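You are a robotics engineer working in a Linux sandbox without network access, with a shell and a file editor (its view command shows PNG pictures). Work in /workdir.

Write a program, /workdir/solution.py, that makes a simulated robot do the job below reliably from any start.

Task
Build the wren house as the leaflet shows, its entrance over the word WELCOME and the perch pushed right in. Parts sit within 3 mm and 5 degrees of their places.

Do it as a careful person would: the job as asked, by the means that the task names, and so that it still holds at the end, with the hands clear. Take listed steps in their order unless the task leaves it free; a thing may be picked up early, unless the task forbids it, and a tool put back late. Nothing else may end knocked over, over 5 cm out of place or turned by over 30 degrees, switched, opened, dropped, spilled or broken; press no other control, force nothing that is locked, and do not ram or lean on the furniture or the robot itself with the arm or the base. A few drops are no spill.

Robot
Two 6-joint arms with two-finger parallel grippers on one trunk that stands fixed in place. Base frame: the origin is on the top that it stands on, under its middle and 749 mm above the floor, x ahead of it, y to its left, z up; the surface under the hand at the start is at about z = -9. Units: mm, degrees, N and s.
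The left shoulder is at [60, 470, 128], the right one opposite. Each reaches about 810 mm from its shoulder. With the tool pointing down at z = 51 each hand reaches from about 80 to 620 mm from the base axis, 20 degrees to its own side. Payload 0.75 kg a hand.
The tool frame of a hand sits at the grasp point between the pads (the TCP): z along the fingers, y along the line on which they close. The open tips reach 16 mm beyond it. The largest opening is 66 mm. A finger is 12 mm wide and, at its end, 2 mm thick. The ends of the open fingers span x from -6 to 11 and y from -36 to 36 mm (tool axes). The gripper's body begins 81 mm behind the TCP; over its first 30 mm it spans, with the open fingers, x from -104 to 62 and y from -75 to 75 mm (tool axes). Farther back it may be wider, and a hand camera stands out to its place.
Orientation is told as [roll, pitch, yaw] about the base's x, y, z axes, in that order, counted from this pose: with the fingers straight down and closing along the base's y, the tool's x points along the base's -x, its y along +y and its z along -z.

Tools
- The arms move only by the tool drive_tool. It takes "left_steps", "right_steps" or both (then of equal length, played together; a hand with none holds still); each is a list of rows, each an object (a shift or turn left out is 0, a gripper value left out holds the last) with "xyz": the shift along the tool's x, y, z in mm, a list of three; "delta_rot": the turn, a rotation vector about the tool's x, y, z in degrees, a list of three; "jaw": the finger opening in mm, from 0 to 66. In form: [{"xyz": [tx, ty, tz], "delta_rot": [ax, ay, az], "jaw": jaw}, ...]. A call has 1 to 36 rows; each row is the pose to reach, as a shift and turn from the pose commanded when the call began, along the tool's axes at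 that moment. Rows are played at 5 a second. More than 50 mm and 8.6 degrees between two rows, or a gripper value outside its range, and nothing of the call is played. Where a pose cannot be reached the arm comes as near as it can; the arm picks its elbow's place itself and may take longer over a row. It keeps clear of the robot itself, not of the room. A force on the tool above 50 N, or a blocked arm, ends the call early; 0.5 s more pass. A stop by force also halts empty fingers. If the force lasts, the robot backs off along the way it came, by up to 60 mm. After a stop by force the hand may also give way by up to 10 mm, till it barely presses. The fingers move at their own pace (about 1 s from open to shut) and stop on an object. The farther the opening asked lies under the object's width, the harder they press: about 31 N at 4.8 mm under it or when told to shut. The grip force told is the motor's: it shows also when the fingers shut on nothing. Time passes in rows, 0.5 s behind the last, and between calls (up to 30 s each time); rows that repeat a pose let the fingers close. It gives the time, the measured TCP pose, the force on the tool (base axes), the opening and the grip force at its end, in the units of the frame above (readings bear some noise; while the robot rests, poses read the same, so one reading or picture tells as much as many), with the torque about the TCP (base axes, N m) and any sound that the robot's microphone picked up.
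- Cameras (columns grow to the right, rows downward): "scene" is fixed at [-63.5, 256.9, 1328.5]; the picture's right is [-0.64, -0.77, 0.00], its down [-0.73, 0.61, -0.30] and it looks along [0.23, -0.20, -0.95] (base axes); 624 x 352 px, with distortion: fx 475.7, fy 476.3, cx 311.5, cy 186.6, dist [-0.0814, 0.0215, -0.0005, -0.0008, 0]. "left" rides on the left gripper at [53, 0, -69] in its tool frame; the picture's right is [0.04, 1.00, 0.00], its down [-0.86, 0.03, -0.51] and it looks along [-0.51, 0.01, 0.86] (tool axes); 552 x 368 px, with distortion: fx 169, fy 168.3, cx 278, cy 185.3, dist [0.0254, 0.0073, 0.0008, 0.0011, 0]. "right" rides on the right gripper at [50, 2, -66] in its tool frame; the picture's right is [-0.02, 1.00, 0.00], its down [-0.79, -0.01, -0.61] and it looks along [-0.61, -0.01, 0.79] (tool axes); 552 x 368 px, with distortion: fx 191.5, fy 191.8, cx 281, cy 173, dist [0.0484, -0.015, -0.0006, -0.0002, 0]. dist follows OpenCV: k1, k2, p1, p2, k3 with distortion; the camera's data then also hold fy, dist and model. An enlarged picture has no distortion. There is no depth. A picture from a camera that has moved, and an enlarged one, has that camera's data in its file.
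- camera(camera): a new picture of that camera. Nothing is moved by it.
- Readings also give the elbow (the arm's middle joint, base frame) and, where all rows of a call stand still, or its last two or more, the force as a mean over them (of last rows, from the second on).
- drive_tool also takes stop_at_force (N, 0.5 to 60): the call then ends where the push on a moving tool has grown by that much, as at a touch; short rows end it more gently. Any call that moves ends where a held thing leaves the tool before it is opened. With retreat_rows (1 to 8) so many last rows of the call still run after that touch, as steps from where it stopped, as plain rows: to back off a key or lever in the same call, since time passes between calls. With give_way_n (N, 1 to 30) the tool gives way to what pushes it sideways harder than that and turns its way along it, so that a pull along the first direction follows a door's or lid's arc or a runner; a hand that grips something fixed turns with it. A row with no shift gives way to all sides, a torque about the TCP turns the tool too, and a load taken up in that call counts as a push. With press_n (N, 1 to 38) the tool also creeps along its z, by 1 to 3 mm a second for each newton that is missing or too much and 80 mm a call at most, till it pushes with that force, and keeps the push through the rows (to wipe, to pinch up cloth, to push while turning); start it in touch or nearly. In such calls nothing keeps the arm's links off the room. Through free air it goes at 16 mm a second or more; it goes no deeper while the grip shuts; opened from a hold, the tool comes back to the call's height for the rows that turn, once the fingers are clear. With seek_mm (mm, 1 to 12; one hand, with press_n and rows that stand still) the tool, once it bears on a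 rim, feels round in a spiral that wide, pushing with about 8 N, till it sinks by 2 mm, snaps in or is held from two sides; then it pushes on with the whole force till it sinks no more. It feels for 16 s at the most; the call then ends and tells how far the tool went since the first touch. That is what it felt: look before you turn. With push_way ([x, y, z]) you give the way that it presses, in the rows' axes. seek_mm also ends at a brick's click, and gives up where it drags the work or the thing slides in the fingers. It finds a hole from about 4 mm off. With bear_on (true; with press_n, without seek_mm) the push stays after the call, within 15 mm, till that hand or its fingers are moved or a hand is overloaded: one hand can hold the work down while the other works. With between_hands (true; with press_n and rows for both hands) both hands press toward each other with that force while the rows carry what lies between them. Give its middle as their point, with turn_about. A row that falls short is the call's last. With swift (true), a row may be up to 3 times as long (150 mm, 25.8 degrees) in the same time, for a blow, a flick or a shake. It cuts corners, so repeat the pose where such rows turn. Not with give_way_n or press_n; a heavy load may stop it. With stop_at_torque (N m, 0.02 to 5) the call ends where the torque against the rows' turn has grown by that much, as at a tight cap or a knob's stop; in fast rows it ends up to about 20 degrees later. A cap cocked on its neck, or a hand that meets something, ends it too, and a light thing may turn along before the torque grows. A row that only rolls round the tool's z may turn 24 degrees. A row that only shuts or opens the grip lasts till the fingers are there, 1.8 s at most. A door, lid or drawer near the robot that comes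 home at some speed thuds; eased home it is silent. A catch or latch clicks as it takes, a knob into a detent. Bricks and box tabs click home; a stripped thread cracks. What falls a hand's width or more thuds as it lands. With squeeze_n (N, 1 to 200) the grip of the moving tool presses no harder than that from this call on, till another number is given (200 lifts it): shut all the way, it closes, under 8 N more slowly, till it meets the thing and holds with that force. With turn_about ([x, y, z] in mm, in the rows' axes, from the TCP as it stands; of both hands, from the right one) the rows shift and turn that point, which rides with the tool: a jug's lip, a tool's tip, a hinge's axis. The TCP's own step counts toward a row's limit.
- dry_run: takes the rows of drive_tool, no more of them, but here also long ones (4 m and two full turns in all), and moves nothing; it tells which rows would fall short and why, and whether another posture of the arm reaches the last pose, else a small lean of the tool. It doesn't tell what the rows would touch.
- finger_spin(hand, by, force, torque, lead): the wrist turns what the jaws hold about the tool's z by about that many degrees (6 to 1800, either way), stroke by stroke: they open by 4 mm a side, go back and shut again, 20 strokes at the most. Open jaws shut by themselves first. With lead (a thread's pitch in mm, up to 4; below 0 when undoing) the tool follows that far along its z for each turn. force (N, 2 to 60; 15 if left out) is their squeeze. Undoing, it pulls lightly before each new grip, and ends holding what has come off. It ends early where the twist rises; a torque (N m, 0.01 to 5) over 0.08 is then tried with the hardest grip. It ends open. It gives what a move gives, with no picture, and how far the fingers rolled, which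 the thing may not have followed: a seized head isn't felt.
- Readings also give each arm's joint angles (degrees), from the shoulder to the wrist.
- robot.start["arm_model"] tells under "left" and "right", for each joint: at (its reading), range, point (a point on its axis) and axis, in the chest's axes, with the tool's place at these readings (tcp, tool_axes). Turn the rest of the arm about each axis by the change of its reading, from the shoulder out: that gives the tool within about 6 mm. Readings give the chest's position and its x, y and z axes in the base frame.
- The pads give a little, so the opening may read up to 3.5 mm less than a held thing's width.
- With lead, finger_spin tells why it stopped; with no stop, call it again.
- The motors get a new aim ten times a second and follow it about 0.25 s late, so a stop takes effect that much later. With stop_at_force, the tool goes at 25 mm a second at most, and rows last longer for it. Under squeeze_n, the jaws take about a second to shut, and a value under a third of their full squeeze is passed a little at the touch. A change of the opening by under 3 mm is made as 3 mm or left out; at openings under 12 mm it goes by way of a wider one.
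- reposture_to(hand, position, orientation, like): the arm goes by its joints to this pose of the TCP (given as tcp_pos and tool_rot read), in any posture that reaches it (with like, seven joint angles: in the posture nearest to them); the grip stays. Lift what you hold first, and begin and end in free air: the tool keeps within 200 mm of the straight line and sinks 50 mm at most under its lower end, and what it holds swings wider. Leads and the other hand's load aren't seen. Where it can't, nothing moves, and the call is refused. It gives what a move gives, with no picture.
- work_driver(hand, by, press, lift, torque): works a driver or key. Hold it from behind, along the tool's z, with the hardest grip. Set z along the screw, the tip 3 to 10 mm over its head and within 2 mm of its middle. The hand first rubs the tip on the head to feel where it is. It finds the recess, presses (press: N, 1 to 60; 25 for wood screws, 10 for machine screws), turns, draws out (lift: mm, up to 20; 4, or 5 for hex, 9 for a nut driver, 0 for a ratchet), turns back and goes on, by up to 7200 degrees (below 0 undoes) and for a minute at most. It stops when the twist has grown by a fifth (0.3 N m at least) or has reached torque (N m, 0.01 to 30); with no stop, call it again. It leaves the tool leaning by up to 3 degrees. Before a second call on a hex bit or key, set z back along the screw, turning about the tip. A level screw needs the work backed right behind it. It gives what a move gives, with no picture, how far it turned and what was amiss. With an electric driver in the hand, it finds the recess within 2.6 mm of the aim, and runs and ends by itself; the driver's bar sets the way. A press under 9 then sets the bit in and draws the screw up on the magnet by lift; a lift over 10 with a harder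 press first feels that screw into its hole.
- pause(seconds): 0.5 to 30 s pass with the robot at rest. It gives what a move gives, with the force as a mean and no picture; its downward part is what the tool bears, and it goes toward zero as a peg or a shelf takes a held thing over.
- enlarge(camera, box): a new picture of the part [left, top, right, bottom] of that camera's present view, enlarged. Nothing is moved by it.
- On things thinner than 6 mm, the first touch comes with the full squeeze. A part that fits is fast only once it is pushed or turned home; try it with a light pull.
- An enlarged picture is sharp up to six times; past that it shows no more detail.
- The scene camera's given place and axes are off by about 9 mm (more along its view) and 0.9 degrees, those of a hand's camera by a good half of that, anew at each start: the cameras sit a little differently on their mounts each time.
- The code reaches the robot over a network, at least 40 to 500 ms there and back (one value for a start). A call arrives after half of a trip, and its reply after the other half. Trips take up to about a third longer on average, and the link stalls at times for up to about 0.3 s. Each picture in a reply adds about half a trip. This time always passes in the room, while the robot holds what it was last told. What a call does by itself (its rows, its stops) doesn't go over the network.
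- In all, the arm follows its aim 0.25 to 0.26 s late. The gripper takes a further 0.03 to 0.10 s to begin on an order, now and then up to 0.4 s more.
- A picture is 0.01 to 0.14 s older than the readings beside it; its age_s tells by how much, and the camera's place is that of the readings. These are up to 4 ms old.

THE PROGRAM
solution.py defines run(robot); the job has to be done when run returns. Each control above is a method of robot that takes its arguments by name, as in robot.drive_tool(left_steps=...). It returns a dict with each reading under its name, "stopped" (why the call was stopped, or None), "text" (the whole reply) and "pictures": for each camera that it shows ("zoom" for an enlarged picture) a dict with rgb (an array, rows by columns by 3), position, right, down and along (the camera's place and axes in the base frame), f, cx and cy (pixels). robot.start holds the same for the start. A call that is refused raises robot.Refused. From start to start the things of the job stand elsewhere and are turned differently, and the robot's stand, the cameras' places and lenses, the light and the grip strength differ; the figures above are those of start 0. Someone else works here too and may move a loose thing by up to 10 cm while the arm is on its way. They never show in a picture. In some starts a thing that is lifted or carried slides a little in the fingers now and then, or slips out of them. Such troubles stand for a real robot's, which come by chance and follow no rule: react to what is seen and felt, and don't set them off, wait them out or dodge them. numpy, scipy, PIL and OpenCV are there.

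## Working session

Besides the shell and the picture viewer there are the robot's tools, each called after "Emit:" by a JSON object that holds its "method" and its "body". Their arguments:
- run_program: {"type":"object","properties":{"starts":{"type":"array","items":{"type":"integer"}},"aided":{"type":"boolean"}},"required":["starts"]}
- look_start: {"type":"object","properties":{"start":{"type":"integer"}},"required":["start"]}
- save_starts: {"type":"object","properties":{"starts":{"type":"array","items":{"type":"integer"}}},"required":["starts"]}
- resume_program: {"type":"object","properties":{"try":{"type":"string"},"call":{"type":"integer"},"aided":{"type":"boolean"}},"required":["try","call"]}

Start 0 reads:
t: 0.0
left_tcp_pos: [335.6, 106.3, 204.0]
left_tool_rot: [0.8, 0.6, -0.3]
left_force: [0.1, 0.2, -0.8]
left_ft_torque: [-0.02, -0.06, 0.01]
left_gripper_width: 66.0
left_finger_force: 0.1
left_joint angles: [52.8, 20.4, 0.0, 66.8, 0.1, 93.9, 52.5]
left_elbow: [157.0, 341.8, 389.0]
right_tcp_pos: [360.2, -209.7, 204.6]
right_tool_rot: [-0.6, 0.6, 0.3]
right_force: [0.1, 0.1, -0.3]
right_ft_torque: [-0.04, 0.09, -0.01]
right_gripper_width: 66.0
right_finger_force: 0.0
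right_joint angles: [41.0, 8.0, 0.0, 84.4, 0.0, 88.5, 40.6]
right_elbow: [136.1, -403.8, 417.0]
chest position: [-0.0, 0.1, 128.0]
chest axes: [[1.0, -0.0001, 0.0], [0.0001, 1.0, 0.0], [0.0, 0.0, 1.0]]
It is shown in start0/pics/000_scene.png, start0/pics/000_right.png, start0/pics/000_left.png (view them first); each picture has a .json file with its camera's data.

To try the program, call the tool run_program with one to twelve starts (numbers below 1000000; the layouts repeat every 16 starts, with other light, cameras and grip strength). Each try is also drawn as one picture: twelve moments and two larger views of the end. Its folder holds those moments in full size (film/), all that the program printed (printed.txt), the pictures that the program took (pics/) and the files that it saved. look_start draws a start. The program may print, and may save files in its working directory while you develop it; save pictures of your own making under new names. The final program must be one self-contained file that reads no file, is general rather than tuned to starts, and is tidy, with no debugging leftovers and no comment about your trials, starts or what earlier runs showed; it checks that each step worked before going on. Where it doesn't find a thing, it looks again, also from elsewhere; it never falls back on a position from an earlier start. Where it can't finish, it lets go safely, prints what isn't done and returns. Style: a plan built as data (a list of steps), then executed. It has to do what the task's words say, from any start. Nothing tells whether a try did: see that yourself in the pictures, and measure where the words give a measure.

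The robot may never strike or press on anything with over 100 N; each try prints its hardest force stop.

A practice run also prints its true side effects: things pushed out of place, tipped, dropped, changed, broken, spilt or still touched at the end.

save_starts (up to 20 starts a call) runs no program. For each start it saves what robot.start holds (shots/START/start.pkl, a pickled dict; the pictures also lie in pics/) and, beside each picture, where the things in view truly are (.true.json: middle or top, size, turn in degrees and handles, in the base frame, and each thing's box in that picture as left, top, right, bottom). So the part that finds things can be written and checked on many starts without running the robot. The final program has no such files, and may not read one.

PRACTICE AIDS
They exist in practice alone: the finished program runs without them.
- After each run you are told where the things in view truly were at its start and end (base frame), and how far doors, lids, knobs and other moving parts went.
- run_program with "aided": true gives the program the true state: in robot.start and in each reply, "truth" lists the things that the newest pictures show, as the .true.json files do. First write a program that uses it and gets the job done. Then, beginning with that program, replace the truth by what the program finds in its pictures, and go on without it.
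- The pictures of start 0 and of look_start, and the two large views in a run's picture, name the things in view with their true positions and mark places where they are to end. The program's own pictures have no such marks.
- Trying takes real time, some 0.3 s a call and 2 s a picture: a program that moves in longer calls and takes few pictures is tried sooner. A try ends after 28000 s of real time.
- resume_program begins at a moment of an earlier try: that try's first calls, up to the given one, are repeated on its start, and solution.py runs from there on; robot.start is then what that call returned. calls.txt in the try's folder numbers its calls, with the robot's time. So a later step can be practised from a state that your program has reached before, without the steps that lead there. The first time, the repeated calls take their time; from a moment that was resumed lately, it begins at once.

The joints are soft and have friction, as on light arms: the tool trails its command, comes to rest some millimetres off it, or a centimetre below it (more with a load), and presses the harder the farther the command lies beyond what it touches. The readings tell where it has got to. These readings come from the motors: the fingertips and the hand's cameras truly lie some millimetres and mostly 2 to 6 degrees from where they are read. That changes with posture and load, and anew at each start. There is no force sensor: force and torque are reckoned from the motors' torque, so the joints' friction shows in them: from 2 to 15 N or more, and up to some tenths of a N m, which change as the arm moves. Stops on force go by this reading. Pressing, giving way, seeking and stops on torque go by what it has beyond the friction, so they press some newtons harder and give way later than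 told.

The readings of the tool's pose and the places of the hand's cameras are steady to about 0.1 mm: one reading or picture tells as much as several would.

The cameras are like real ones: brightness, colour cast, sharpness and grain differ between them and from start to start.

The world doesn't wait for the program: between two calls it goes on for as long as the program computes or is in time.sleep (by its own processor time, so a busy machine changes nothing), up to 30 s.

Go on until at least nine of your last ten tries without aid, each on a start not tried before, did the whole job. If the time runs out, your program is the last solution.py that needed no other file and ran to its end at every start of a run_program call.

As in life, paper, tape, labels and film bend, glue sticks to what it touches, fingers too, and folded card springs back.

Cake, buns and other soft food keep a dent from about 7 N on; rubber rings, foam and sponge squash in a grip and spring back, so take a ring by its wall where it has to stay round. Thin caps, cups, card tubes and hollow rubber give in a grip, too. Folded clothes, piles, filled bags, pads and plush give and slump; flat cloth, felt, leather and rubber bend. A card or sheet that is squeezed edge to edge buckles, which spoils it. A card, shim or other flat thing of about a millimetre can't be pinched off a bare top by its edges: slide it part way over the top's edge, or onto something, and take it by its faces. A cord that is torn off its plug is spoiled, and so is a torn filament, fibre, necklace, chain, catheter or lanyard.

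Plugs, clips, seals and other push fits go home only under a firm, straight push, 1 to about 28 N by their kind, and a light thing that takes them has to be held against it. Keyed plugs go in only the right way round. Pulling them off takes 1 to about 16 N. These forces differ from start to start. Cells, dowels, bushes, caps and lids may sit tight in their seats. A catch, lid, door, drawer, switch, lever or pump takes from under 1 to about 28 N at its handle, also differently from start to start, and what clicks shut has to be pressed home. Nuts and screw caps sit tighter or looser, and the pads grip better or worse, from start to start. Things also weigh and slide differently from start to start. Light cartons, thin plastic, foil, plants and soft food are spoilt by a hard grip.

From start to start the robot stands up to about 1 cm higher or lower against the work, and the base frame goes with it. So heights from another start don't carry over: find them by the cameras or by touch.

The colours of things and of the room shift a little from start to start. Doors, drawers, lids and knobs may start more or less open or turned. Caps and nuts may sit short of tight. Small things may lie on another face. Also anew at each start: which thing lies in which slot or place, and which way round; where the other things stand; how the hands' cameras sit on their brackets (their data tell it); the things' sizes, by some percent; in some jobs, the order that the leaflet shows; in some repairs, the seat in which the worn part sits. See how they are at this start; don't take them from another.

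```bash
cd /workdir; ls -laR . | head -50; cat start0/pics/*.json; nproc; free -g; python3 -c "import cv2, scipy, numpy; print(cv2.__version__, scipy.__version__, numpy.__version__)"
```

```text
.:
total 16
drwxr-xr-x  4 agent agent 4096 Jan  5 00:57 .
drwxr-xr-x 22 root  root  4096 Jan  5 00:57 ..
drwxr-xr-x  2 agent agent 4096 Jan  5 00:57 pics
drwxr-xr-x  3 agent agent 4096 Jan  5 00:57 start0

./pics:
total 8
drwxr-xr-x 2 agent agent 4096 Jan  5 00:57 .
drwxr-xr-x 4 agent agent 4096 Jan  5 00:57 ..

./start0:
total 12
drwxr-xr-x 3 agent agent 4096 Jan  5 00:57 .
drwxr-xr-x 4 agent agent 4096 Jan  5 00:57 ..
drwxr-xr-x 2 agent agent 4096 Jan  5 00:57 pics

./start0/pics:
total 916
drwxr-xr-x 2 agent agent   4096 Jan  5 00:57 .
drwxr-xr-x 3 agent agent   4096 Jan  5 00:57 ..
-rw-r--r-- 1 agent agent    269 Jan  1  1970 000_left.json
-rw-r--r-- 1 agent agent 285043 Jan  1  1970 000_left.png
-rw-r--r-- 1 agent agent    275 Jan  1  1970 000_right.json
-rw-r--r-- 1 agent agent 264087 Jan  1  1970 000_right.png
-rw-r--r-- 1 agent agent    277 Jan  1  1970 000_scene.json
-rw-r--r-- 1 agent agent 363212 Jan  1  1970 000_scene.png
{"position": [283.3, 105.3, 272.4], "right": [-0.0305, 0.9995, 0.009], "down": [0.8656, 0.0219, 0.5003], "along": [0.4998, 0.023, -0.8659], "f": 169.0, "cx": 278.0, "cy": 185.3, "fy": 168.3, "dist": [0.0254, 0.0073, 0.0008, 0.0011, 0], "model": "radial", "age_s": 0.11}{"position": [311.0, -208.0, 271.3], "right": [0.013, 0.9998, -0.0146], "down": [0.7993, -0.0017, 0.601], "along": [0.6008, -0.0195, -0.7992], "f": 191.5, "cx": 281.0, "cy": 173.0, "fy": 191.8, "dist": [0.0484, -0.015, -0.0006, -0.0002, 0], "model": "radial", "age_s": 0.104}{"position": [-63.5, 256.9, 1328.5], "right": [-0.6431, -0.7658, 0.0], "down": [-0.7297, 0.6128, -0.3033], "along":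 [0.2323, -0.1951, -0.9529], "f": 475.7, "cx": 311.5, "cy": 186.6, "fy": 476.3, "dist": [-0.0814, 0.0215, -0.0005, -0.0008, 0], "model": "radial", "age_s": 0.105}2
               total        used        free      shared  buff/cache   available
Mem:               3           0           3           0           0           3
Swap:              0           0           0
4.12.0 1.16.1 2.3.5
```

View /workdir/start0/pics/000_scene.png

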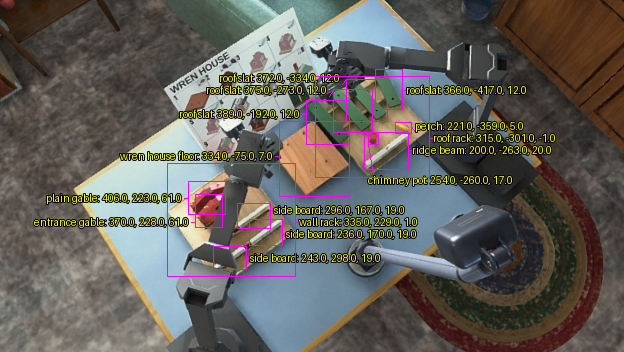

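View /workdir/start0/pics/000_right.png

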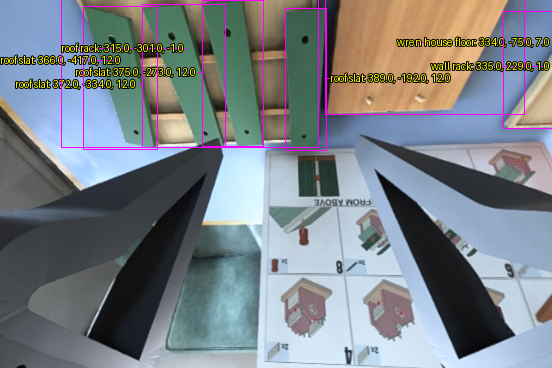

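View /workdir/start0/pics/000_left.png

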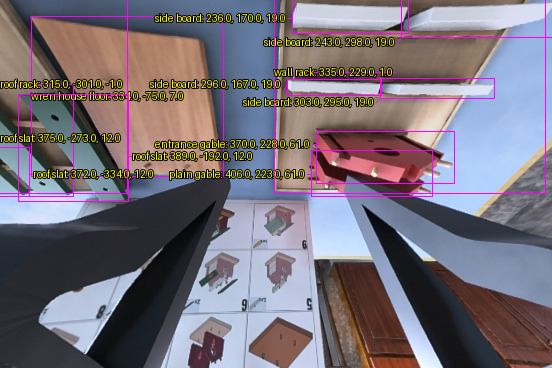

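Emit:
{"method": "save_starts", "body": {"starts": [0,1,2,3,4,5,6,7,8,9,10,11,12,13,14,15]}}

```text
shots/0: start.pkl, pics/000_scene.true.json, pics/000_right.true.json, pics/000_left.true.json
shots/1: start.pkl, pics/000_scene.true.json, pics/000_right.true.json, pics/000_left.true.json
shots/2: start.pkl, pics/000_scene.true.json, pics/000_right.true.json, pics/000_left.true.json
shots/3: start.pkl, pics/000_scene.true.json, pics/000_right.true.json, pics/000_left.true.json
shots/4: start.pkl, pics/000_scene.true.json, pics/000_right.true.json, pics/000_left.true.json
shots/5: start.pkl, pics/000_scene.true.json, pics/000_right.true.json, pics/000_left.true.json
shots/6: start.pkl, pics/000_scene.true.json, pics/000_right.true.json, pics/000_left.true.json
shots/7: start.pkl, pics/000_scene.true.json, pics/000_right.true.json, pics/000_left.true.json
shots/8: start.pkl, pics/000_scene.true.json, pics/000_right.true.json, pics/000_left.true.json
shots/9: start.pkl, pics/000_scene.true.json, pics/000_right.true.json, pics/000_left.true.json
shots/10: start.pkl, pics/000_scene.true.json, pics/000_right.true.json, pics/000_left.true.json
shots/11: start.pkl, pics/000_scene.true.json, pics/000_right.true.json, pics/000_left.true.json
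shots/12: start.pkl, pics/000_scene.true.json, pics/000_right.true.json, pics/000_left.true.json
shots/13: start.pkl, pics/000_scene.true.json, pics/000_right.true.json, pics/000_left.true.json
shots/14: start.pkl, pics/000_scene.true.json, pics/000_right.true.json, pics/000_left.true.json
shots/15: start.pkl, pics/000_scene.true.json, pics/000_right.true.json, pics/000_left.true.json
```

Emit:
{"method": "look_start", "body": {"start": 0}}

```text
t: 0.0
left_tcp_pos: [335.6, 106.3, 204.0]
left_tool_rot: [0.8, 0.6, -0.3]
left_force: [0.1, 0.2, -0.8]
left_ft_torque: [-0.02, -0.06, 0.01]
left_gripper_width: 66.0
left_finger_force: 0.1
left_joint angles: [52.8, 20.4, 0.0, 66.8, 0.1, 93.9, 52.5]
left_elbow: [157.0, 341.8, 389.0]
right_tcp_pos: [360.2, -209.7, 204.6]
right_tool_rot: [-0.6, 0.6, 0.3]
right_force: [0.1, 0.1, -0.3]
right_ft_torque: [-0.04, 0.09, -0.01]
right_gripper_width: 66.0
right_finger_force: 0.0
right_joint angles: [41.0, 8.0, 0.0, 84.4, 0.0, 88.5, 40.6]
right_elbow: [136.1, -403.8, 417.0]
chest position: [-0.0, 0.1, 128.0]
chest axes: [[1.0, -0.0001, 0.0], [0.0001, 1.0, 0.0], [0.0, 0.0, 1.0]]
pictures: runs/002_start0/pics/000_scene.png, runs/002_start0/pics/000_right.png, runs/002_start0/pics/000_left.png
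```

```bash
cd /workdir; cat shots/0/pics/000_scene.true.json; echo; python3 -c "
import pickle
s=pickle.load(open('shots/0/start.pkl','rb'))
for k,v in s.items():
    if k=='pictures':
        for c,p in v.items(): print(c,{a:(b if a!='rgb' else b.shape) for a,b in p.items()})
    else: print(k,repr(v))
"; ls -R shots/0 runs
```

```text
{"time_s": 0.0, "things": [{"name": "wren house floor", "centre": [334.0, -75.0, 7.0], "size": [161.0, 181.0, 32.0], "yaw": -94.0, "tilt": 0, "foot_top_z": [-9.0, 23.0], "box": [279, 121, 349, 196]}, {"name": "entrance gable", "centre": [370.0, 228.0, 61.0], "size": [137.0, 16.0, 124.0], "yaw": 87.0, "tilt": 0, "foot_top_z": [-1.0, 122.0], "box": [195, 194, 222, 227]}, {"name": "plain gable", "centre": [406.0, 223.0, 61.0], "size": [137.0, 16.0, 124.0], "yaw": -96.0, "tilt": 0, "foot_top_z": [-1.0, 122.0], "box": [188, 181, 225, 214]}, {"name": "side board", "centre": [303.0, 295.0, 19.0], "size": [106.0, 10.0, 40.0], "yaw": 87.0, "tilt": 0, "foot_top_z": [-1.0, 39.0]}, {"name": "side board", "centre": [296.0, 167.0, 19.0], "size": [106.0, 10.0, 40.0], "yaw": 87.0, "tilt": 0, "foot_top_z": [-1.0, 39.0], "box": [237, 203, 270, 228]}, {"name": "side board", "centre": [243.0, 298.0, 19.0], "size": [106.0, 10.0, 40.0], "yaw": -93.0, "tilt": 0, "foot_top_z": [-1.0, 39.0], "box": [213, 246, 246, 269]}, {"name": "side board", "centre": [236.0, 170.0, 19.0], "size": [106.0, 10.0, 40.0], "yaw": -93.0, "tilt": 0, "foot_top_z": [-1.0, 39.0], "box": [249, 219, 282, 245]}, {"name": "roof slat", "centre": [389.0, -192.0, 12.0], "size": [40.0, 161.0, 9.0], "yaw": 88.0, "tilt": 0, "foot_top_z": [7.0, 16.0], "box": [306, 100, 349, 144]}, {"name": "roof slat", "centre": [375.0, -273.0, 12.0], "size": [40.0, 161.0, 9.0], "yaw": 88.0, "tilt": 0, "foot_top_z":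 [7.0, 16.0], "box": [333, 89, 372, 132]}, {"name": "roof slat", "centre": [372.0, -334.0, 12.0], "size": [40.0, 161.0, 9.0], "yaw": 88.0, "tilt": 0, "foot_top_z": [7.0, 16.0], "box": [346, 79, 387, 121]}, {"name": "roof slat", "centre": [366.0, -417.0, 12.0], "size": [40.0, 161.0, 9.0], "yaw": 70.0, "tilt": 0, "foot_top_z": [7.0, 16.0], "box": [375, 69, 402, 109]}, {"name": "ridge beam", "centre": [200.0, -263.0, 20.0], "size": [161.0, 14.0, 42.0], "yaw": 88.0, "tilt": 0, "foot_top_z": [-1.0, 41.0], "box": [364, 132, 408, 169]}, {"name": "chimney pot", "centre": [254.0, -260.0, 17.0], "size": [24.0, 24.0, 36.0], "yaw": -41.0, "tilt": 0, "foot_top_z": [-1.0, 35.0], "box": [368, 132, 378, 144]}, {"name": "perch", "centre": [221.0, -359.0, 5.0], "size": [12.0, 12.0, 57.0], "yaw": 104.0, "tilt": 90, "foot_top_z": [-1.0, 11.0], "box": [395, 122, 411, 133]}, {"name": "roof rack", "centre": [315.0, -301.0, -1.0], "size": [248.0, 286.0, 17.0], "yaw": -92.0, "tilt": 0, "foot_top_z": [-9.0, 7.0], "box": [315, 76, 429, 177]}, {"name": "wall rack", "centre": [335.0, 229.0, 1.0], "size": [261.0, 282.0, 20.0], "yaw": -93.0, "tilt": 0, "foot_top_z": [-9.0, 11.0], "box": [167, 163, 295, 276]}]}
stopped None
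text 't: 0.0\nleft_tcp_pos: [335.6, 106.3, 204.0]\nleft_tool_rot: [0.8, 0.6, -0.3]\nleft_force: [0.1, 0.2, -0.8]\nleft_ft_torque: [-0.02, -0.06, 0.01]\nleft_gripper_width: 66.0\nleft_finger_force: 0.1\nleft_joint angles: [52.8, 20.4, 0.0, 66.8, 0.1, 93.9, 52.5]\nleft_elbow: [157.0, 341.8, 389.0]\nright_tcp_pos: [360.2, -209.7, 204.6]\nright_tool_rot: [-0.6, 0.6, 0.3]\nright_force: [0.1, 0.1, -0.3]\nright_ft_torque: [-0.04, 0.09, -0.01]\nright_gripper_width: 66.0\nright_finger_force: 0.0\nright_joint angles: [41.0, 8.0, 0.0, 84.4, 0.0, 88.5, 40.6]\nright_elbow: [136.1, -403.8, 417.0]\nchest position: [-0.0, 0.1, 128.0]\nchest axes: [[1.0, -0.0001, 0.0], [0.0001, 1.0, 0.0], [0.0, 0.0, 1.0]]'
t 0.0
left_tcp_pos [335.6, 106.3, 204.0]
left_tool_rot [0.8, 0.6, -0.3]
left_force [0.1, 0.2, -0.8]
left_ft_torque [-0.02, -0.06, 0.01]
left_gripper_width 66.0
left_finger_force 0.1
left_joint angles [52.8, 20.4, 0.0, 66.8, 0.1, 93.9, 52.5]
left_elbow [157.0, 341.8, 389.0]
right_tcp_pos [360.2, -209.7, 204.6]
right_tool_rot [-0.6, 0.6, 0.3]
right_force [0.1, 0.1, -0.3]
right_ft_torque [-0.04, 0.09, -0.01]
right_gripper_width 66.0
right_finger_force 0.0
right_joint angles [41.0, 8.0, 0.0, 84.4, 0.0, 88.5, 40.6]
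right_elbow [136.1, -403.8, 417.0]
chest position [-0.0, 0.1, 128.0]
chest axes [[1.0, -0.0001, 0.0], [0.0001, 1.0, 0.0], [0.0, 0.0, 1.0]]
scene {'position': array([ -63.5,  256.9, 1328.5]), 'right': array([-0.6431, -0.7658,  0.    ]), 'down': array([-0.7297,  0.6128, -0.3033]), 'along': array([ 0.2323, -0.1951, -0.9529]), 'f': 475.7, 'cx': 311.5, 'cy': 186.6, 'fy': 476.3, 'dist': array([-0.0814,  0.0215, -0.0005, -0.0008,  0.    ]), 'model': 'radial', 'age_s': 0.105, 'rgb': (352, 624, 3)}
right {'position': array([ 311. , -208. ,  271.3]), 'right': array([ 0.013 ,  0.9998, -0.0146]), 'down': array([ 0.7993, -0.0017,  0.601 ]), 'along': array([ 0.6008, -0.0195, -0.7992]), 'f': 191.5, 'cx': 281.0, 'cy': 173.0, 'fy': 191.8, 'dist': array([ 0.0484, -0.015 , -0.0006, -0.0002,  0.    ]), 'model': 'radial', 'age_s': 0.104, 'rgb': (368, 552, 3)}
left {'position': array([283.3, 105.3, 272.4]), 'right': array([-0.0305,  0.9995,  0.009 ]), 'down': array([0.8656, 0.0219, 0.5003]), 'along': array([ 0.4998,  0.023 , -0.8659]), 'f': 169.0, 'cx': 278.0, 'cy': 185.3, 'fy': 168.3, 'dist': array([0.0254, 0.0073, 0.0008, 0.0011, 0.    ]), 'model': 'radial', 'age_s': 0.11, 'rgb': (368, 552, 3)}
arm_model {'left': {'at': [52.82, 20.35, 0.0, 66.78, 0.07, 93.89, 52.47], 'range': [[-175.0, 175.0], [-104.0, 70.0], [0.0, 0.0], [2.0, 178.0], [-175.0, 175.0], [-105.0, 126.0], [-175.0, 175.0]], 'point': [[60.0, 470.0, -48.0], [60.0, 470.0, 0.0], [60.0, 470.0, 0.0], [156.8, 342.4, 260.6], [277.5, 183.2, 270.6], [337.9, 103.7, 275.6], [336.6, 105.1, 170.9]], 'axis': [[0.0, 0.0, -1.0], [0.7967, 0.6043, 0.0], [0.0, 0.0, 0.0], [0.7967, 0.6043, 0.0], [-0.6036, 0.7957, -0.05], [0.7968, 0.6043, -0.0012], [0.0118, -0.0135, 0.9998]], 'slides': [False, False, False, False, False, False, False], 'tcp': [335.6,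 106.4, 75.9], 'tool_axes': [[-0.9999, 0.0053, 0.0111], [0.0055, 0.9999, 0.0135], [-0.011, 0.0135, -0.9998]]}, 'right': {'at': [40.97, 8.0, 0.0, 84.39, -0.03, 88.52, 40.64], 'range': [[-175.0, 175.0], [-104.0, 70.0], [0.0, 0.0], [2.0, 178.0], [-175.0, 175.0], [-105.0, 126.0], [-175.0, 175.0]], 'point': [[60.0, -470.0, -48.0], [60.0, -470.0, 0.0], [60.0, -470.0, 0.0], [136.1, -404.0, 288.8], [287.0, -272.9, 280.5], [362.4, -207.4, 276.3], [361.2, -208.6, 171.6]], 'axis': [[0.0, 0.0, 1.0], [-0.6556, 0.7551, 0.0], [0.0, 0.0, 0.0], [-0.6556, 0.7551, 0.0], [0.7544, 0.655, -0.0418], [-0.6556, 0.7551, -0.0005], [-0.0117, -0.0108, -0.9999]], 'slides': [False, False, False, False, False, False, False], 'tcp': [360.1, -209.6, 76.6], 'tool_axes': [[-0.9999, -0.0048, 0.011], [-0.005, 0.9999, -0.0108], [-0.0109, -0.0108, -0.9999]]}}
runs:
002_start0

runs/002_start0:
pics

runs/002_start0/pics:
000_left.json
000_left.png
000_right.json
000_right.png
000_scene.json
000_scene.png

shots/0:
pics
start.pkl

shots/0/pics:
000_left.json
000_left.png
000_left.true.json
000_right.json
000_right.png
000_right.true.json
000_scene.json
000_scene.png
000_scene.true.json
```

```bash
cd /workdir; cat > solution.py <<'EOF'
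import numpy as np, pickle
from PIL import Image
def run(robot):
    print(robot.start.get('truth'))
    for name,cam,box in [('leaf','scene',[160,0,320,150]),('leafa','scene',[160,50,264,150]),('leafb','scene',[220,0,324,100]),('floor','scene',[260,115,370,200]),('wall','scene',[165,160,300,280]),('roof','scene',[300,65,435,180]),
        ('r1','right',[260,140,420,260]),('r2','right',[260,250,420,368]),('l1','left',[150,195,330,368]),('l2','left',[290,110,470,210]),('r3','right',[320,0,500,125])]:
        r=robot.enlarge(camera=cam,box=box)
        p=r['pictures']['zoom']
        print(name,r['text'],{a:(b if a!='rgb' else b.shape) for a,b in p.items()})
        Image.fromarray(p['rgb']).save('z_%s.png'%name)
EOF
python3 - <<'EOF'
import json,glob
for s in range(16):
    th={}
    for c in ['scene','left','right']:
        for t in json.load(open(f'/workdir/shots/{s}/pics/000_{c}.true.json'))['things']:
            th[(t['name'],tuple(t['centre']))]=t
    print('---',s)
    for t in sorted(th.values(),key=lambda t:t['name']):
        print('  ',t['name'],t['centre'],t['size'],t['yaw'],t['tilt'],t['foot_top_z'],{k:v for k,v in t.items() if k not in('name','centre','size','yaw','tilt','foot_top_z','box')} or '')
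EOF
```

```text
--- 0
   chimney pot [254.0, -260.0, 17.0] [24.0, 24.0, 36.0] -41.0 0 [-1.0, 35.0] 
   entrance gable [370.0, 228.0, 61.0] [137.0, 16.0, 124.0] 87.0 0 [-1.0, 122.0] 
   perch [221.0, -359.0, 5.0] [12.0, 12.0, 57.0] 104.0 90 [-1.0, 11.0] 
   plain gable [406.0, 223.0, 61.0] [137.0, 16.0, 124.0] -96.0 0 [-1.0, 122.0] 
   ridge beam [200.0, -263.0, 20.0] [161.0, 14.0, 42.0] 88.0 0 [-1.0, 41.0] 
   roof rack [315.0, -301.0, -1.0] [248.0, 286.0, 17.0] -92.0 0 [-9.0, 7.0] 
   roof slat [389.0, -192.0, 12.0] [40.0, 161.0, 9.0] 88.0 0 [7.0, 16.0] 
   roof slat [375.0, -273.0, 12.0] [40.0, 161.0, 9.0] 88.0 0 [7.0, 16.0] 
   roof slat [372.0, -334.0, 12.0] [40.0, 161.0, 9.0] 88.0 0 [7.0, 16.0] 
   roof slat [366.0, -417.0, 12.0] [40.0, 161.0, 9.0] 70.0 0 [7.0, 16.0] 
   side board [303.0, 295.0, 19.0] [106.0, 10.0, 40.0] 87.0 0 [-1.0, 39.0] 
   side board [296.0, 167.0, 19.0] [106.0, 10.0, 40.0] 87.0 0 [-1.0, 39.0] 
   side board [243.0, 298.0, 19.0] [106.0, 10.0, 40.0] -93.0 0 [-1.0, 39.0] 
   side board [236.0, 170.0, 19.0] [106.0, 10.0, 40.0] -93.0 0 [-1.0, 39.0] 
   wall rack [335.0, 229.0, 1.0] [261.0, 282.0, 20.0] -93.0 0 [-9.0, 11.0] 
   wren house floor [334.0, -75.0, 7.0] [161.0, 181.0, 32.0] -94.0 0 [-9.0, 23.0] 
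--- 1
   chimney pot [282.0, -265.0, 21.0] [24.0, 24.0, 37.0] 73.0 0 [3.0, 40.0] 
   entrance gable [388.0, 279.0, 66.0] [138.0, 16.0, 125.0] 90.0 0 [4.0, 129.0] 
   perch [278.0, -328.0, 9.0] [12.0, 12.0, 58.0] 100.0 90 [3.0, 15.0] 
   plain gable [454.0, 280.0, 66.0] [138.0, 16.0, 125.0] -90.0 0 [4.0, 129.0] 
   ridge beam [241.0, -227.0, 24.0] [163.0, 14.0, 43.0] 90.0 0 [3.0, 46.0] 
   roof rack [360.0, -261.0, 3.0] [258.0, 292.0, 15.0] -90.0 0 [-4.0, 10.0] 
   roof slat [421.0, -142.0, 15.0] [41.0, 163.0, 9.0] 93.0 0 [10.0, 20.0] 
   roof slat [412.0, -231.0, 15.0] [41.0, 163.0, 9.0] 94.0 0 [10.0, 20.0] 
   roof slat [416.0, -296.0, 15.0] [41.0, 163.0, 9.0] 93.0 0 [10.0, 20.0] 
   roof slat [413.0, -361.0, 15.0] [41.0, 163.0, 9.0] 88.0 0 [10.0, 20.0] 
   side board [341.0, 259.0, 24.0] [107.0, 10.0, 41.0] -83.0 0 [4.0, 44.0] 
   side board [317.0, 214.0, 24.0] [107.0, 10.0, 41.0] 90.0 0 [4.0, 44.0] 
   side board [256.0, 344.0, 24.0] [107.0, 10.0, 41.0] -90.0 0 [4.0, 44.0] 
   side board [256.0, 214.0, 24.0] [107.0, 10.0, 41.0] -90.0 0 [4.0, 44.0] 
   wall rack [352.0, 279.0, 6.0] [264.0, 285.0, 20.0] -90.0 0 [-4.0, 16.0] 
   wren house floor [368.0, -30.0, 12.0] [163.0, 183.0, 33.0] -87.0 0 [-4.0, 28.0] 
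--- 2
   chimney pot [334.0, -294.0, 19.0] [24.0, 24.0, 37.0] -141.0 0 [0.0, 37.0] 
   entrance gable [349.0, 233.0, 63.0] [138.0, 16.0, 125.0] 97.0 0 [0.0, 125.0] 
   perch [318.0, -397.0, 7.0] [12.0, 12.0, 58.0] 95.0 90 [0.0, 13.0] 
   plain gable [414.0, 241.0, 63.0] [138.0, 16.0, 125.0] -83.0 0 [0.0, 125.0] 
   ridge beam [274.0, -282.0, 22.0] [162.0, 14.0, 43.0] 96.0 0 [0.0, 43.0] 
   roof slat [428.0, -175.0, 13.0] [41.0, 162.0, 9.0] 88.0 0 [9.0, 18.0] 
   roof slat [436.0, -256.0, 13.0] [41.0, 162.0, 9.0] -85.0 0 [9.0, 18.0] 
   roof slat [459.0, -321.0, 13.0] [41.0, 162.0, 9.0] 101.0 0 [9.0, 18.0] 
   roof slat [467.0, -383.0, 13.0] [41.0, 162.0, 9.0] 98.0 0 [9.0, 18.0] 
   side board [271.0, 289.0, 20.0] [107.0, 10.0, 41.0] 97.0 0 [0.0, 41.0] 
   side board [286.0, 160.0, 20.0] [107.0, 10.0, 41.0] 97.0 0 [0.0, 41.0] 
   side board [210.0, 282.0, 20.0] [107.0, 10.0, 41.0] -83.0 0 [0.0, 41.0] 
   side board [225.0, 153.0, 20.0] [107.0, 10.0, 41.0] -83.0 0 [0.0, 41.0] 
   wall rack [313.0, 229.0, 2.0] [264.0, 284.0, 20.0] -83.0 0 [-8.0, 12.0] 
   wren house floor [369.0, -56.0, 8.0] [162.0, 183.0, 32.0] -84.0 0 [-8.0, 24.0] 
   wren house leaflet [608.0, -8.0, 125.0] [420.0, 193.0, 265.0] -83.0 0 [-8.0, 257.0] 
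--- 3
   chimney pot [284.0, -250.0, 17.0] [25.0, 25.0, 38.0] -125.0 0 [-2.0, 35.0] 
   entrance gable [341.0, 277.0, 63.0] [142.0, 17.0, 129.0] 93.0 0 [-1.0, 127.0] 
   perch [274.0, -328.0, 4.0] [13.0, 13.0, 60.0] 92.0 90 [-2.0, 10.0] 
   plain gable [409.0, 281.0, 63.0] [142.0, 17.0, 129.0] -87.0 0 [-1.0, 127.0] 
   ridge beam [227.0, -221.0, 20.0] [167.0, 15.0, 44.0] 86.0 0 [-2.0, 42.0] 
   roof rack [338.0, -235.0, -2.0] [253.0, 287.0, 15.0] -86.0 0 [-10.0, 5.0] 
   roof slat [392.0, -138.0, 10.0] [42.0, 167.0, 9.0] 93.0 0 [5.0, 15.0] 
   roof slat [396.0, -200.0, 10.0] [42.0, 167.0, 9.0] 94.0 0 [5.0, 15.0] 
   roof slat [399.0, -262.0, 10.0] [42.0, 167.0, 9.0] 94.0 0 [5.0, 15.0] 
   roof slat [403.0, -324.0, 10.0] [42.0, 167.0, 9.0] 91.0 0 [5.0, 15.0] 
   side board [264.0, 340.0, 19.0] [110.0, 10.0, 42.0] 93.0 0 [-1.0, 40.0] 
   side board [343.0, 183.0, 19.0] [110.0, 10.0, 42.0] 10.0 0 [-1.0, 40.0] 
   side board [202.0, 336.0, 19.0] [110.0, 10.0, 42.0] -87.0 0 [-1.0, 40.0] 
   side board [209.0, 203.0, 19.0] [110.0, 10.0, 42.0] -87.0 0 [-1.0, 40.0] 
   wren house floor [308.0, 5.0, 7.0] [167.0, 188.0, 33.0] -87.0 0 [-10.0, 24.0] 
   wren house leaflet [583.0, 20.0, 123.0] [420.0, 193.0, 265.0] -87.0 0 [-10.0, 256.0] 
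--- 4
   chimney pot [268.0, -261.0, 16.0] [22.0, 22.0, 34.0] -17.0 0 [-1.0, 33.0] 
   entrance gable [428.0, 275.0, 57.0] [127.0, 15.0, 115.0] 83.0 0 [-1.0, 115.0] 
   perch [237.0, -335.0, 5.0] [11.0, 11.0, 53.0] -97.0 90 [-1.0, 11.0] 
   plain gable [489.0, 268.0, 57.0] [127.0, 15.0, 115.0] -97.0 0 [-1.0, 115.0] 
   ridge beam [228.0, -222.0, 19.0] [150.0, 13.0, 39.0] 86.0 0 [-1.0, 39.0] 
   roof rack [333.0, -260.0, -1.0] [245.0, 294.0, 15.0] -97.0 0 [-8.0, 7.0] 
   roof slat [390.0, -182.0, 11.0] [37.0, 150.0, 8.0] 85.0 0 [7.0, 15.0] 
   roof slat [397.0, -238.0, 11.0] [37.0, 150.0, 8.0] 83.0 0 [7.0, 15.0] 
   roof slat [389.0, -298.0, 11.0] [37.0, 150.0, 8.0] 83.0 0 [7.0, 15.0] 
   roof slat [366.0, -364.0, 11.0] [37.0, 150.0, 8.0] 75.0 0 [7.0, 15.0] 
   side board [370.0, 342.0, 18.0] [98.0, 9.0, 37.0] 83.0 0 [-1.0, 37.0] 
   side board [391.0, 270.0, 18.0] [98.0, 9.0, 37.0] 93.0 0 [-1.0, 37.0] 
   side board [314.0, 349.0, 18.0] [98.0, 9.0, 37.0] -97.0 0 [-1.0, 37.0] 
   side board [300.0, 230.0, 18.0] [98.0, 9.0, 37.0] -97.0 0 [-1.0, 37.0] 
   wall rack [396.0, 279.0, 1.0] [243.0, 262.0, 19.0] -97.0 0 [-8.0, 11.0] 
   wren house floor [405.0, 13.0, 7.0] [150.0, 169.0, 30.0] -97.0 0 [-8.0, 22.0] 
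--- 5
   chimney pot [300.0, -254.0, 16.0] [23.0, 23.0, 34.0] 8.0 0 [-1.0, 33.0] 
   entrance gable [432.0, 215.0, 57.0] [129.0, 15.0, 116.0] 85.0 0 [-1.0, 116.0] 
   perch [259.0, -400.0, 5.0] [11.0, 11.0, 54.0] 85.0 90 [-1.0, 11.0] 
   plain gable [493.0, 210.0, 57.0] [129.0, 15.0, 116.0] -95.0 0 [-1.0, 116.0] 
   ridge beam [245.0, -281.0, 19.0] [152.0, 13.0, 40.0] 77.0 0 [-1.0, 39.0] 
   roof rack [360.0, -321.0, -1.0] [253.0, 318.0, 15.0] -95.0 0 [-9.0, 7.0] 
   roof slat [413.0, -222.0, 11.0] [38.0, 152.0, 9.0] 93.0 0 [7.0, 15.0] 
   roof slat [415.0, -285.0, 11.0] [38.0, 152.0, 9.0] 85.0 0 [7.0, 15.0] 
   roof slat [406.0, -343.0, 11.0] [38.0, 152.0, 9.0] 90.0 0 [7.0, 15.0] 
   roof slat [433.0, -412.0, 11.0] [38.0, 152.0, 9.0] 84.0 0 [7.0, 15.0] 
   side board [371.0, 281.0, 18.0] [99.0, 9.0, 38.0] 85.0 0 [-1.0, 37.0] 
   side board [398.0, 233.0, 18.0] [99.0, 9.0, 38.0] -95.0 0 [-1.0, 37.0] 
   side board [314.0, 285.0, 18.0] [99.0, 9.0, 38.0] -95.0 0 [-1.0, 37.0] 
   side board [156.0, 174.0, 10.0] [99.0, 9.0, 38.0] 15.0 0 [-9.0, 29.0] 
   wall rack [399.0, 218.0, 1.0] [246.0, 265.0, 19.0] -95.0 0 [-9.0, 10.0] 
   wren house floor [383.0, -80.0, 7.0] [152.0, 170.0, 30.0] -110.0 0 [-9.0, 22.0] 
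--- 6
   chimney pot [288.0, -142.0, 22.0] [24.0, 24.0, 36.0] -49.0 0 [4.0, 40.0] 
   entrance gable [458.0, 302.0, 66.0] [136.0, 16.0, 123.0] 91.0 0 [4.0, 128.0] 
   perch [274.0, -328.0, 10.0] [12.0, 12.0, 57.0] -93.0 90 [4.0, 16.0] 
   plain gable [393.0, 301.0, 66.0] [136.0, 16.0, 123.0] 90.0 0 [4.0, 128.0] 
   ridge beam [254.0, -209.0, 25.0] [160.0, 14.0, 42.0] 98.0 0 [4.0, 46.0] 
   roof rack [366.0, -244.0, 4.0] [241.0, 310.0, 16.0] -90.0 0 [-4.0, 12.0] 
   roof slat [430.0, -155.0, 17.0] [40.0, 160.0, 9.0] 93.0 0 [12.0, 21.0] 
   roof slat [430.0, -215.0, 17.0] [40.0, 160.0, 9.0] 90.0 0 [12.0, 21.0] 
   roof slat [422.0, -287.0, 17.0] [40.0, 160.0, 9.0] 77.0 0 [12.0, 21.0] 
   roof slat [430.0, -351.0, 17.0] [40.0, 160.0, 9.0] 73.0 0 [12.0, 21.0] 
   side board [344.0, 316.0, 24.0] [105.0, 10.0, 40.0] -88.0 0 [4.0, 45.0] 
   side board [324.0, 237.0, 24.0] [105.0, 10.0, 40.0] 90.0 0 [4.0, 45.0] 
   side board [262.0, 364.0, 24.0] [105.0, 10.0, 40.0] -90.0 0 [4.0, 45.0] 
   side board [264.0, 236.0, 24.0] [105.0, 10.0, 40.0] -90.0 0 [4.0, 45.0] 
   wall rack [358.0, 301.0, 6.0] [260.0, 280.0, 20.0] -90.0 0 [-4.0, 16.0] 
   wren house floor [395.0, 16.0, 12.0] [160.0, 180.0, 32.0] -169.0 0 [-4.0, 28.0] 
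--- 7
   chimney pot [308.0, -279.0, 21.0] [26.0, 26.0, 39.0] 164.0 0 [1.0, 40.0] 
   entrance gable [490.0, 229.0, 68.0] [147.0, 17.0, 133.0] 88.0 0 [2.0, 135.0] 
   perch [284.0, -391.0, 8.0] [13.0, 13.0, 61.0] -87.0 90 [1.0, 14.0] 
   plain gable [420.0, 232.0, 68.0] [147.0, 17.0, 133.0] -92.0 0 [2.0, 135.0] 
   ridge beam [255.0, -268.0, 24.0] [172.0, 15.0, 45.0] 88.0 0 [1.0, 47.0] 
   roof rack [370.0, -305.0, 1.0] [254.0, 284.0, 16.0] -92.0 0 [-6.0, 9.0] 
   roof slat [431.0, -213.0, 14.0] [43.0, 172.0, 10.0] 88.0 0 [9.0, 19.0] 
   roof slat [429.0, -276.0, 14.0] [43.0, 172.0, 10.0] 87.0 0 [9.0, 19.0] 
   roof slat [427.0, -338.0, 14.0] [43.0, 172.0, 10.0] 88.0 0 [9.0, 19.0] 
   roof slat [426.0, -401.0, 14.0] [43.0, 172.0, 10.0] 88.0 0 [9.0, 19.0] 
   side board [347.0, 303.0, 24.0] [113.0, 11.0, 43.0] 88.0 0 [2.0, 45.0] 
   side board [342.0, 166.0, 24.0] [113.0, 11.0, 43.0] 88.0 0 [2.0, 45.0] 
   side board [282.0, 306.0, 24.0] [113.0, 11.0, 43.0] -92.0 0 [2.0, 45.0] 
   side board [278.0, 168.0, 24.0] [113.0, 11.0, 43.0] -92.0 0 [2.0, 45.0] 
   wall rack [382.0, 233.0, 4.0] [280.0, 302.0, 22.0] -92.0 0 [-6.0, 15.0] 
   wren house floor [401.0, -49.0, 11.0] [172.0, 194.0, 34.0] -88.0 0 [-6.0, 28.0] 
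--- 8
   chimney pot [349.0, -193.0, 18.0] [23.0, 23.0, 34.0] 50.0 0 [1.0, 35.0] 
   entrance gable [384.0, 269.0, 59.0] [129.0, 15.0, 117.0] 95.0 0 [0.0, 117.0] 
   perch [325.0, -353.0, 7.0] [11.0, 11.0, 54.0] 83.0 90 [1.0, 13.0] 
   plain gable [446.0, 275.0, 59.0] [129.0, 15.0, 117.0] -85.0 0 [0.0, 117.0] 
   ridge beam [255.0, -252.0, 13.0] [152.0, 13.0, 40.0] 95.0 0 [-7.0, 33.0] 
   roof rack [408.0, -271.0, 1.0] [262.0, 277.0, 17.0] -83.0 0 [-7.0, 10.0] 
   roof slat [454.0, -168.0, 14.0] [38.0, 152.0, 9.0] 98.0 0 [10.0, 18.0] 
   roof slat [469.0, -222.0, 14.0] [38.0, 152.0, 9.0] 101.0 0 [10.0, 18.0] 
   roof slat [478.0, -302.0, 14.0] [38.0, 152.0, 9.0] 88.0 0 [10.0, 18.0] 
   roof slat [474.0, -383.0, 14.0] [38.0, 152.0, 9.0] -76.0 0 [10.0, 18.0] 
   side board [313.0, 324.0, 19.0] [100.0, 10.0, 38.0] 95.0 0 [0.0, 38.0] 
   side board [324.0, 203.0, 19.0] [100.0, 10.0, 38.0] 95.0 0 [0.0, 38.0] 
   side board [256.0, 319.0, 19.0] [100.0, 10.0, 38.0] -85.0 0 [0.0, 38.0] 
   side board [267.0, 198.0, 19.0] [100.0, 10.0, 38.0] -85.0 0 [0.0, 38.0] 
   wall rack [351.0, 266.0, 2.0] [247.0, 266.0, 19.0] -85.0 0 [-7.0, 12.0] 
   wren house floor [437.0, -15.0, 8.0] [152.0, 171.0, 30.0] 176.0 0 [-7.0, 23.0] 
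--- 9
   chimney pot [249.0, -131.0, 19.0] [26.0, 26.0, 39.0] -43.0 0 [-1.0, 38.0] 
   entrance gable [373.0, 283.0, 66.0] [147.0, 17.0, 133.0] 85.0 0 [0.0, 133.0] 
   perch [181.0, -338.0, 6.0] [13.0, 13.0, 61.0] -104.0 90 [-1.0, 12.0] 
   plain gable [443.0, 277.0, 66.0] [147.0, 17.0, 133.0] -95.0 0 [0.0, 133.0] 
   ridge beam [164.0, -210.0, 22.0] [173.0, 15.0, 45.0] -94.0 0 [-1.0, 45.0] 
   roof rack [295.0, -252.0, -1.0] [278.0, 311.0, 17.0] -95.0 0 [-9.0, 8.0] 
   roof slat [379.0, -141.0, 13.0] [43.0, 173.0, 10.0] 88.0 0 [8.0, 17.0] 
   roof slat [359.0, -215.0, 13.0] [43.0, 173.0, 10.0] 86.0 0 [8.0, 17.0] 
   roof slat [340.0, -300.0, 13.0] [43.0, 173.0, 10.0] 84.0 0 [8.0, 17.0] 
   roof slat [336.0, -371.0, 13.0] [43.0, 173.0, 10.0] 90.0 0 [8.0, 17.0] 
   side board [304.0, 358.0, 21.0] [113.0, 11.0, 43.0] 85.0 0 [0.0, 43.0] 
   side board [292.0, 221.0, 21.0] [113.0, 11.0, 43.0] 85.0 0 [0.0, 43.0] 
   side board [239.0, 364.0, 21.0] [113.0, 11.0, 43.0] -95.0 0 [0.0, 43.0] 
   side board [228.0, 226.0, 21.0] [113.0, 11.0, 43.0] -95.0 0 [0.0, 43.0] 
   wren house floor [371.0, 48.0, 8.0] [173.0, 194.0, 35.0] 82.0 0 [-9.0, 26.0] 
   wren house leaflet [577.0, -5.0, 124.0] [420.0, 193.0, 265.0] -95.0 0 [-9.0, 257.0] 
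--- 10
   chimney pot [228.0, -256.0, 26.0] [24.0, 24.0, 36.0] 118.0 0 [8.0, 44.0] 
   entrance gable [391.0, 300.0, 69.0] [136.0, 16.0, 123.0] 83.0 0 [8.0, 131.0] 
   perch [188.0, -295.0, 14.0] [12.0, 12.0, 57.0] 89.0 90 [8.0, 20.0] 
   plain gable [455.0, 292.0, 69.0] [136.0, 16.0, 123.0] -97.0 0 [8.0, 131.0] 
   ridge beam [201.0, -182.0, 29.0] [160.0, 14.0, 42.0] 83.0 0 [8.0, 50.0] 
   roof rack [298.0, -233.0, 8.0] [272.0, 307.0, 17.0] -97.0 0 [0.0, 17.0] 
   roof slat [386.0, -136.0, 21.0] [40.0, 160.0, 9.0] 77.0 0 [17.0, 26.0] 
   roof slat [365.0, -207.0, 21.0] [40.0, 160.0, 9.0] 92.0 0 [17.0, 26.0] 
   roof slat [368.0, -270.0, 21.0] [40.0, 160.0, 9.0] 97.0 0 [17.0, 26.0] 
   roof slat [321.0, -334.0, 21.0] [40.0, 160.0, 9.0] 88.0 0 [17.0, 26.0] 
   side board [395.0, 189.0, 28.0] [105.0, 10.0, 40.0] -16.0 0 [8.0, 48.0] 
   side board [314.0, 245.0, 28.0] [105.0, 10.0, 40.0] 83.0 0 [8.0, 48.0] 
   side board [269.0, 379.0, 28.0] [105.0, 10.0, 40.0] -97.0 0 [8.0, 48.0] 
   side board [254.0, 252.0, 28.0] [105.0, 10.0, 40.0] -97.0 0 [8.0, 48.0] 
   wall rack [356.0, 304.0, 10.0] [260.0, 280.0, 20.0] -97.0 0 [0.0, 20.0] 
   wren house floor [350.0, 12.0, 16.0] [160.0, 180.0, 32.0] -88.0 0 [0.0, 32.0] 
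--- 11
   chimney pot [298.0, -202.0, 21.0] [24.0, 24.0, 36.0] 119.0 0 [3.0, 39.0] 
   entrance gable [391.0, 300.0, 65.0] [136.0, 16.0, 123.0] 89.0 0 [4.0, 127.0] 
   perch [259.0, -330.0, 9.0] [12.0, 12.0, 57.0] 81.0 90 [3.0, 15.0] 
   plain gable [456.0, 299.0, 65.0] [136.0, 16.0, 123.0] -91.0 0 [4.0, 127.0] 
   ridge beam [227.0, -219.0, 24.0] [160.0, 14.0, 42.0] 96.0 0 [3.0, 46.0] 
   roof rack [343.0, -245.0, 3.0] [240.0, 319.0, 15.0] -91.0 0 [-4.0, 11.0] 
   roof slat [416.0, -151.0, 16.0] [40.0, 160.0, 9.0] -84.0 0 [11.0, 20.0] 
   roof slat [410.0, -216.0, 16.0] [40.0, 160.0, 9.0] 89.0 0 [11.0, 20.0] 
   roof slat [400.0, -273.0, 16.0] [40.0, 160.0, 9.0] 93.0 0 [11.0, 20.0] 
   roof slat [414.0, -345.0, 16.0] [40.0, 160.0, 9.0] 94.0 0 [11.0, 20.0] 
   side board [322.0, 365.0, 24.0] [105.0, 10.0, 40.0] 89.0 0 [4.0, 44.0] 
   side board [387.0, 189.0, 24.0] [105.0, 10.0, 40.0] -10.0 0 [4.0, 44.0] 
   side board [262.0, 366.0, 24.0] [105.0, 10.0, 40.0] -91.0 0 [4.0, 44.0] 
   side board [260.0, 238.0, 24.0] [105.0, 10.0, 40.0] -91.0 0 [4.0, 44.0] 
   wall rack [356.0, 300.0, 6.0] [260.0, 280.0, 20.0] -91.0 0 [-4.0, 16.0] 
   wren house floor [353.0, 23.0, 12.0] [160.0, 180.0, 32.0] -92.0 0 [-4.0, 28.0] 
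--- 12
   chimney pot [252.0, -188.0, 22.0] [23.0, 23.0, 35.0] 125.0 0 [5.0, 40.0] 
   entrance gable [392.0, 258.0, 63.0] [131.0, 15.0, 118.0] 84.0 0 [4.0, 123.0] 
   perch [213.0, -358.0, 11.0] [12.0, 12.0, 55.0] 84.0 90 [5.0, 17.0] 
   plain gable [454.0, 251.0, 63.0] [131.0, 15.0, 118.0] -96.0 0 [4.0, 123.0] 
   ridge beam [209.0, -230.0, 25.0] [154.0, 13.0, 40.0] 78.0 0 [5.0, 46.0] 
   roof rack [305.0, -276.0, 5.0] [266.0, 282.0, 17.0] -96.0 0 [-3.0, 14.0] 
   roof slat [383.0, -166.0, 18.0] [38.0, 154.0, 9.0] 73.0 0 [14.0, 22.0] 
   roof slat [381.0, -243.0, 18.0] [38.0, 154.0, 9.0] 85.0 0 [14.0, 22.0] 
   roof slat [360.0, -314.0, 18.0] [38.0, 154.0, 9.0] 84.0 0 [14.0, 22.0] 
   roof slat [350.0, -389.0, 18.0] [38.0, 154.0, 9.0] 89.0 0 [14.0, 22.0] 
   side board [332.0, 327.0, 24.0] [101.0, 10.0, 38.0] 84.0 0 [4.0, 43.0] 
   side board [319.0, 204.0, 24.0] [101.0, 10.0, 38.0] 84.0 0 [4.0, 43.0] 
   side board [275.0, 333.0, 24.0] [101.0, 10.0, 38.0] -96.0 0 [4.0, 43.0] 
   side board [261.0, 210.0, 24.0] [101.0, 10.0, 38.0] -96.0 0 [4.0, 43.0] 
   wall rack [359.0, 262.0, 6.0] [250.0, 269.0, 19.0] -96.0 0 [-3.0, 16.0] 
   wren house floor [367.0, -42.0, 12.0] [154.0, 173.0, 31.0] -98.0 0 [-3.0, 27.0] 
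--- 13
   chimney pot [312.0, -190.0, 25.0] [25.0, 25.0, 37.0] -31.0 0 [6.0, 44.0] 
   entrance gable [401.0, 307.0, 71.0] [141.0, 17.0, 128.0] 91.0 0 [7.0, 135.0] 
   perch [275.0, -357.0, 12.0] [12.0, 12.0, 59.0] 83.0 90 [6.0, 19.0] 
   plain gable [468.0, 308.0, 71.0] [141.0, 17.0, 128.0] -89.0 0 [7.0, 135.0] 
   ridge beam [264.0, -193.0, 28.0] [166.0, 15.0, 44.0] 92.0 0 [6.0, 50.0] 
   roof rack [379.0, -233.0, 6.0] [280.0, 308.0, 15.0] -89.0 0 [-1.0, 14.0] 
   roof slat [433.0, -111.0, 18.0] [42.0, 166.0, 9.0] -69.0 0 [14.0, 23.0] 
   roof slat [428.0, -193.0, 18.0] [42.0, 166.0, 9.0] 90.0 0 [14.0, 23.0] 
   roof slat [444.0, -267.0, 18.0] [42.0, 166.0, 9.0] -90.0 0 [14.0, 23.0] 
   roof slat [459.0, -339.0, 18.0] [42.0, 166.0, 9.0] 79.0 0 [14.0, 23.0] 
   side board [327.0, 372.0, 28.0] [109.0, 10.0, 42.0] 91.0 0 [7.0, 48.0] 
   side board [329.0, 239.0, 28.0] [109.0, 10.0, 42.0] 92.0 0 [7.0, 48.0] 
   side board [265.0, 371.0, 28.0] [109.0, 10.0, 42.0] -89.0 0 [7.0, 48.0] 
   side board [267.0, 238.0, 28.0] [109.0, 10.0, 42.0] -89.0 0 [7.0, 48.0] 
   wall rack [364.0, 307.0, 9.0] [270.0, 291.0, 21.0] -89.0 0 [-1.0, 19.0] 
   wren house floor [369.0, 15.0, 15.0] [166.0, 187.0, 33.0] -93.0 0 [-1.0, 32.0] 
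--- 14
   chimney pot [257.0, -149.0, 19.0] [26.0, 26.0, 38.0] -84.0 0 [-1.0, 38.0] 
   entrance gable [397.0, 283.0, 65.0] [145.0, 17.0, 131.0] 86.0 0 [0.0, 131.0] 
   perch [238.0, -349.0, 6.0] [13.0, 13.0, 61.0] 106.0 90 [-1.0, 12.0] 
   plain gable [467.0, 278.0, 65.0] [145.0, 17.0, 131.0] -94.0 0 [0.0, 131.0] 
   ridge beam [217.0, -218.0, 22.0] [171.0, 15.0, 45.0] 86.0 0 [-1.0, 44.0] 
   roof rack [332.0, -254.0, -1.0] [240.0, 288.0, 17.0] -94.0 0 [-9.0, 8.0] 
   roof slat [388.0, -160.0, 13.0] [43.0, 171.0, 10.0] 89.0 0 [8.0, 17.0] 
   roof slat [393.0, -229.0, 13.0] [43.0, 171.0, 10.0] 86.0 0 [8.0, 17.0] 
   roof slat [389.0, -288.0, 13.0] [43.0, 171.0, 10.0] 85.0 0 [8.0, 17.0] 
   roof slat [398.0, -351.0, 13.0] [43.0, 171.0, 10.0] 84.0 0 [8.0, 17.0] 
   side board [327.0, 355.0, 21.0] [112.0, 11.0, 43.0] 86.0 0 [0.0, 42.0] 
   side board [319.0, 219.0, 21.0] [112.0, 11.0, 43.0] 86.0 0 [0.0, 42.0] 
   side board [263.0, 359.0, 21.0] [112.0, 11.0, 43.0] -94.0 0 [0.0, 42.0] 
   side board [255.0, 223.0, 21.0] [112.0, 11.0, 43.0] -94.0 0 [0.0, 42.0] 
   wall rack [360.0, 285.0, 2.0] [278.0, 299.0, 21.0] -94.0 0 [-9.0, 13.0] 
   wren house floor [383.0, -23.0, 8.0] [171.0, 192.0, 34.0] 85.0 0 [-9.0, 25.0] 
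--- 15
   chimney pot [264.0, -210.0, 21.0] [24.0, 24.0, 36.0] -174.0 0 [3.0, 39.0] 
   entrance gable [395.0, 250.0, 64.0] [135.0, 16.0, 122.0] 85.0 0 [3.0, 125.0] 
   perch [224.0, -363.0, 9.0] [12.0, 12.0, 57.0] 85.0 90 [3.0, 15.0] 
   plain gable [459.0, 245.0, 64.0] [135.0, 16.0, 122.0] -95.0 0 [3.0, 125.0] 
   ridge beam [215.0, -239.0, 24.0] [159.0, 14.0, 42.0] 83.0 0 [3.0, 45.0] 
   roof rack [317.0, -285.0, 3.0] [250.0, 289.0, 15.0] -95.0 0 [-5.0, 10.0] 
   roof slat [379.0, -188.0, 15.0] [40.0, 159.0, 9.0] 80.0 0 [10.0, 19.0] 
   roof slat [378.0, -252.0, 15.0] [40.0, 159.0, 9.0] -96.0 0 [10.0, 19.0] 
   roof slat [389.0, -315.0, 15.0] [40.0, 159.0, 9.0] 78.0 0 [10.0, 19.0] 
   roof slat [358.0, -402.0, 15.0] [40.0, 159.0, 9.0] 73.0 0 [10.0, 19.0] 
   side board [331.0, 320.0, 23.0] [104.0, 10.0, 40.0] 85.0 0 [3.0, 43.0] 
   side board [424.0, 196.0, 23.0] [104.0, 10.0, 40.0] 89.0 0 [3.0, 43.0] 
   side board [272.0, 325.0, 23.0] [104.0, 10.0, 40.0] -95.0 0 [3.0, 43.0] 
   side board [261.0, 199.0, 23.0] [104.0, 10.0, 40.0] -95.0 0 [3.0, 43.0] 
   wall rack [360.0, 253.0, 5.0] [258.0, 278.0, 20.0] -95.0 0 [-5.0, 15.0] 
   wren house floor [342.0, -51.0, 11.0] [159.0, 179.0, 32.0] -92.0 0 [-5.0, 27.0] 
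```

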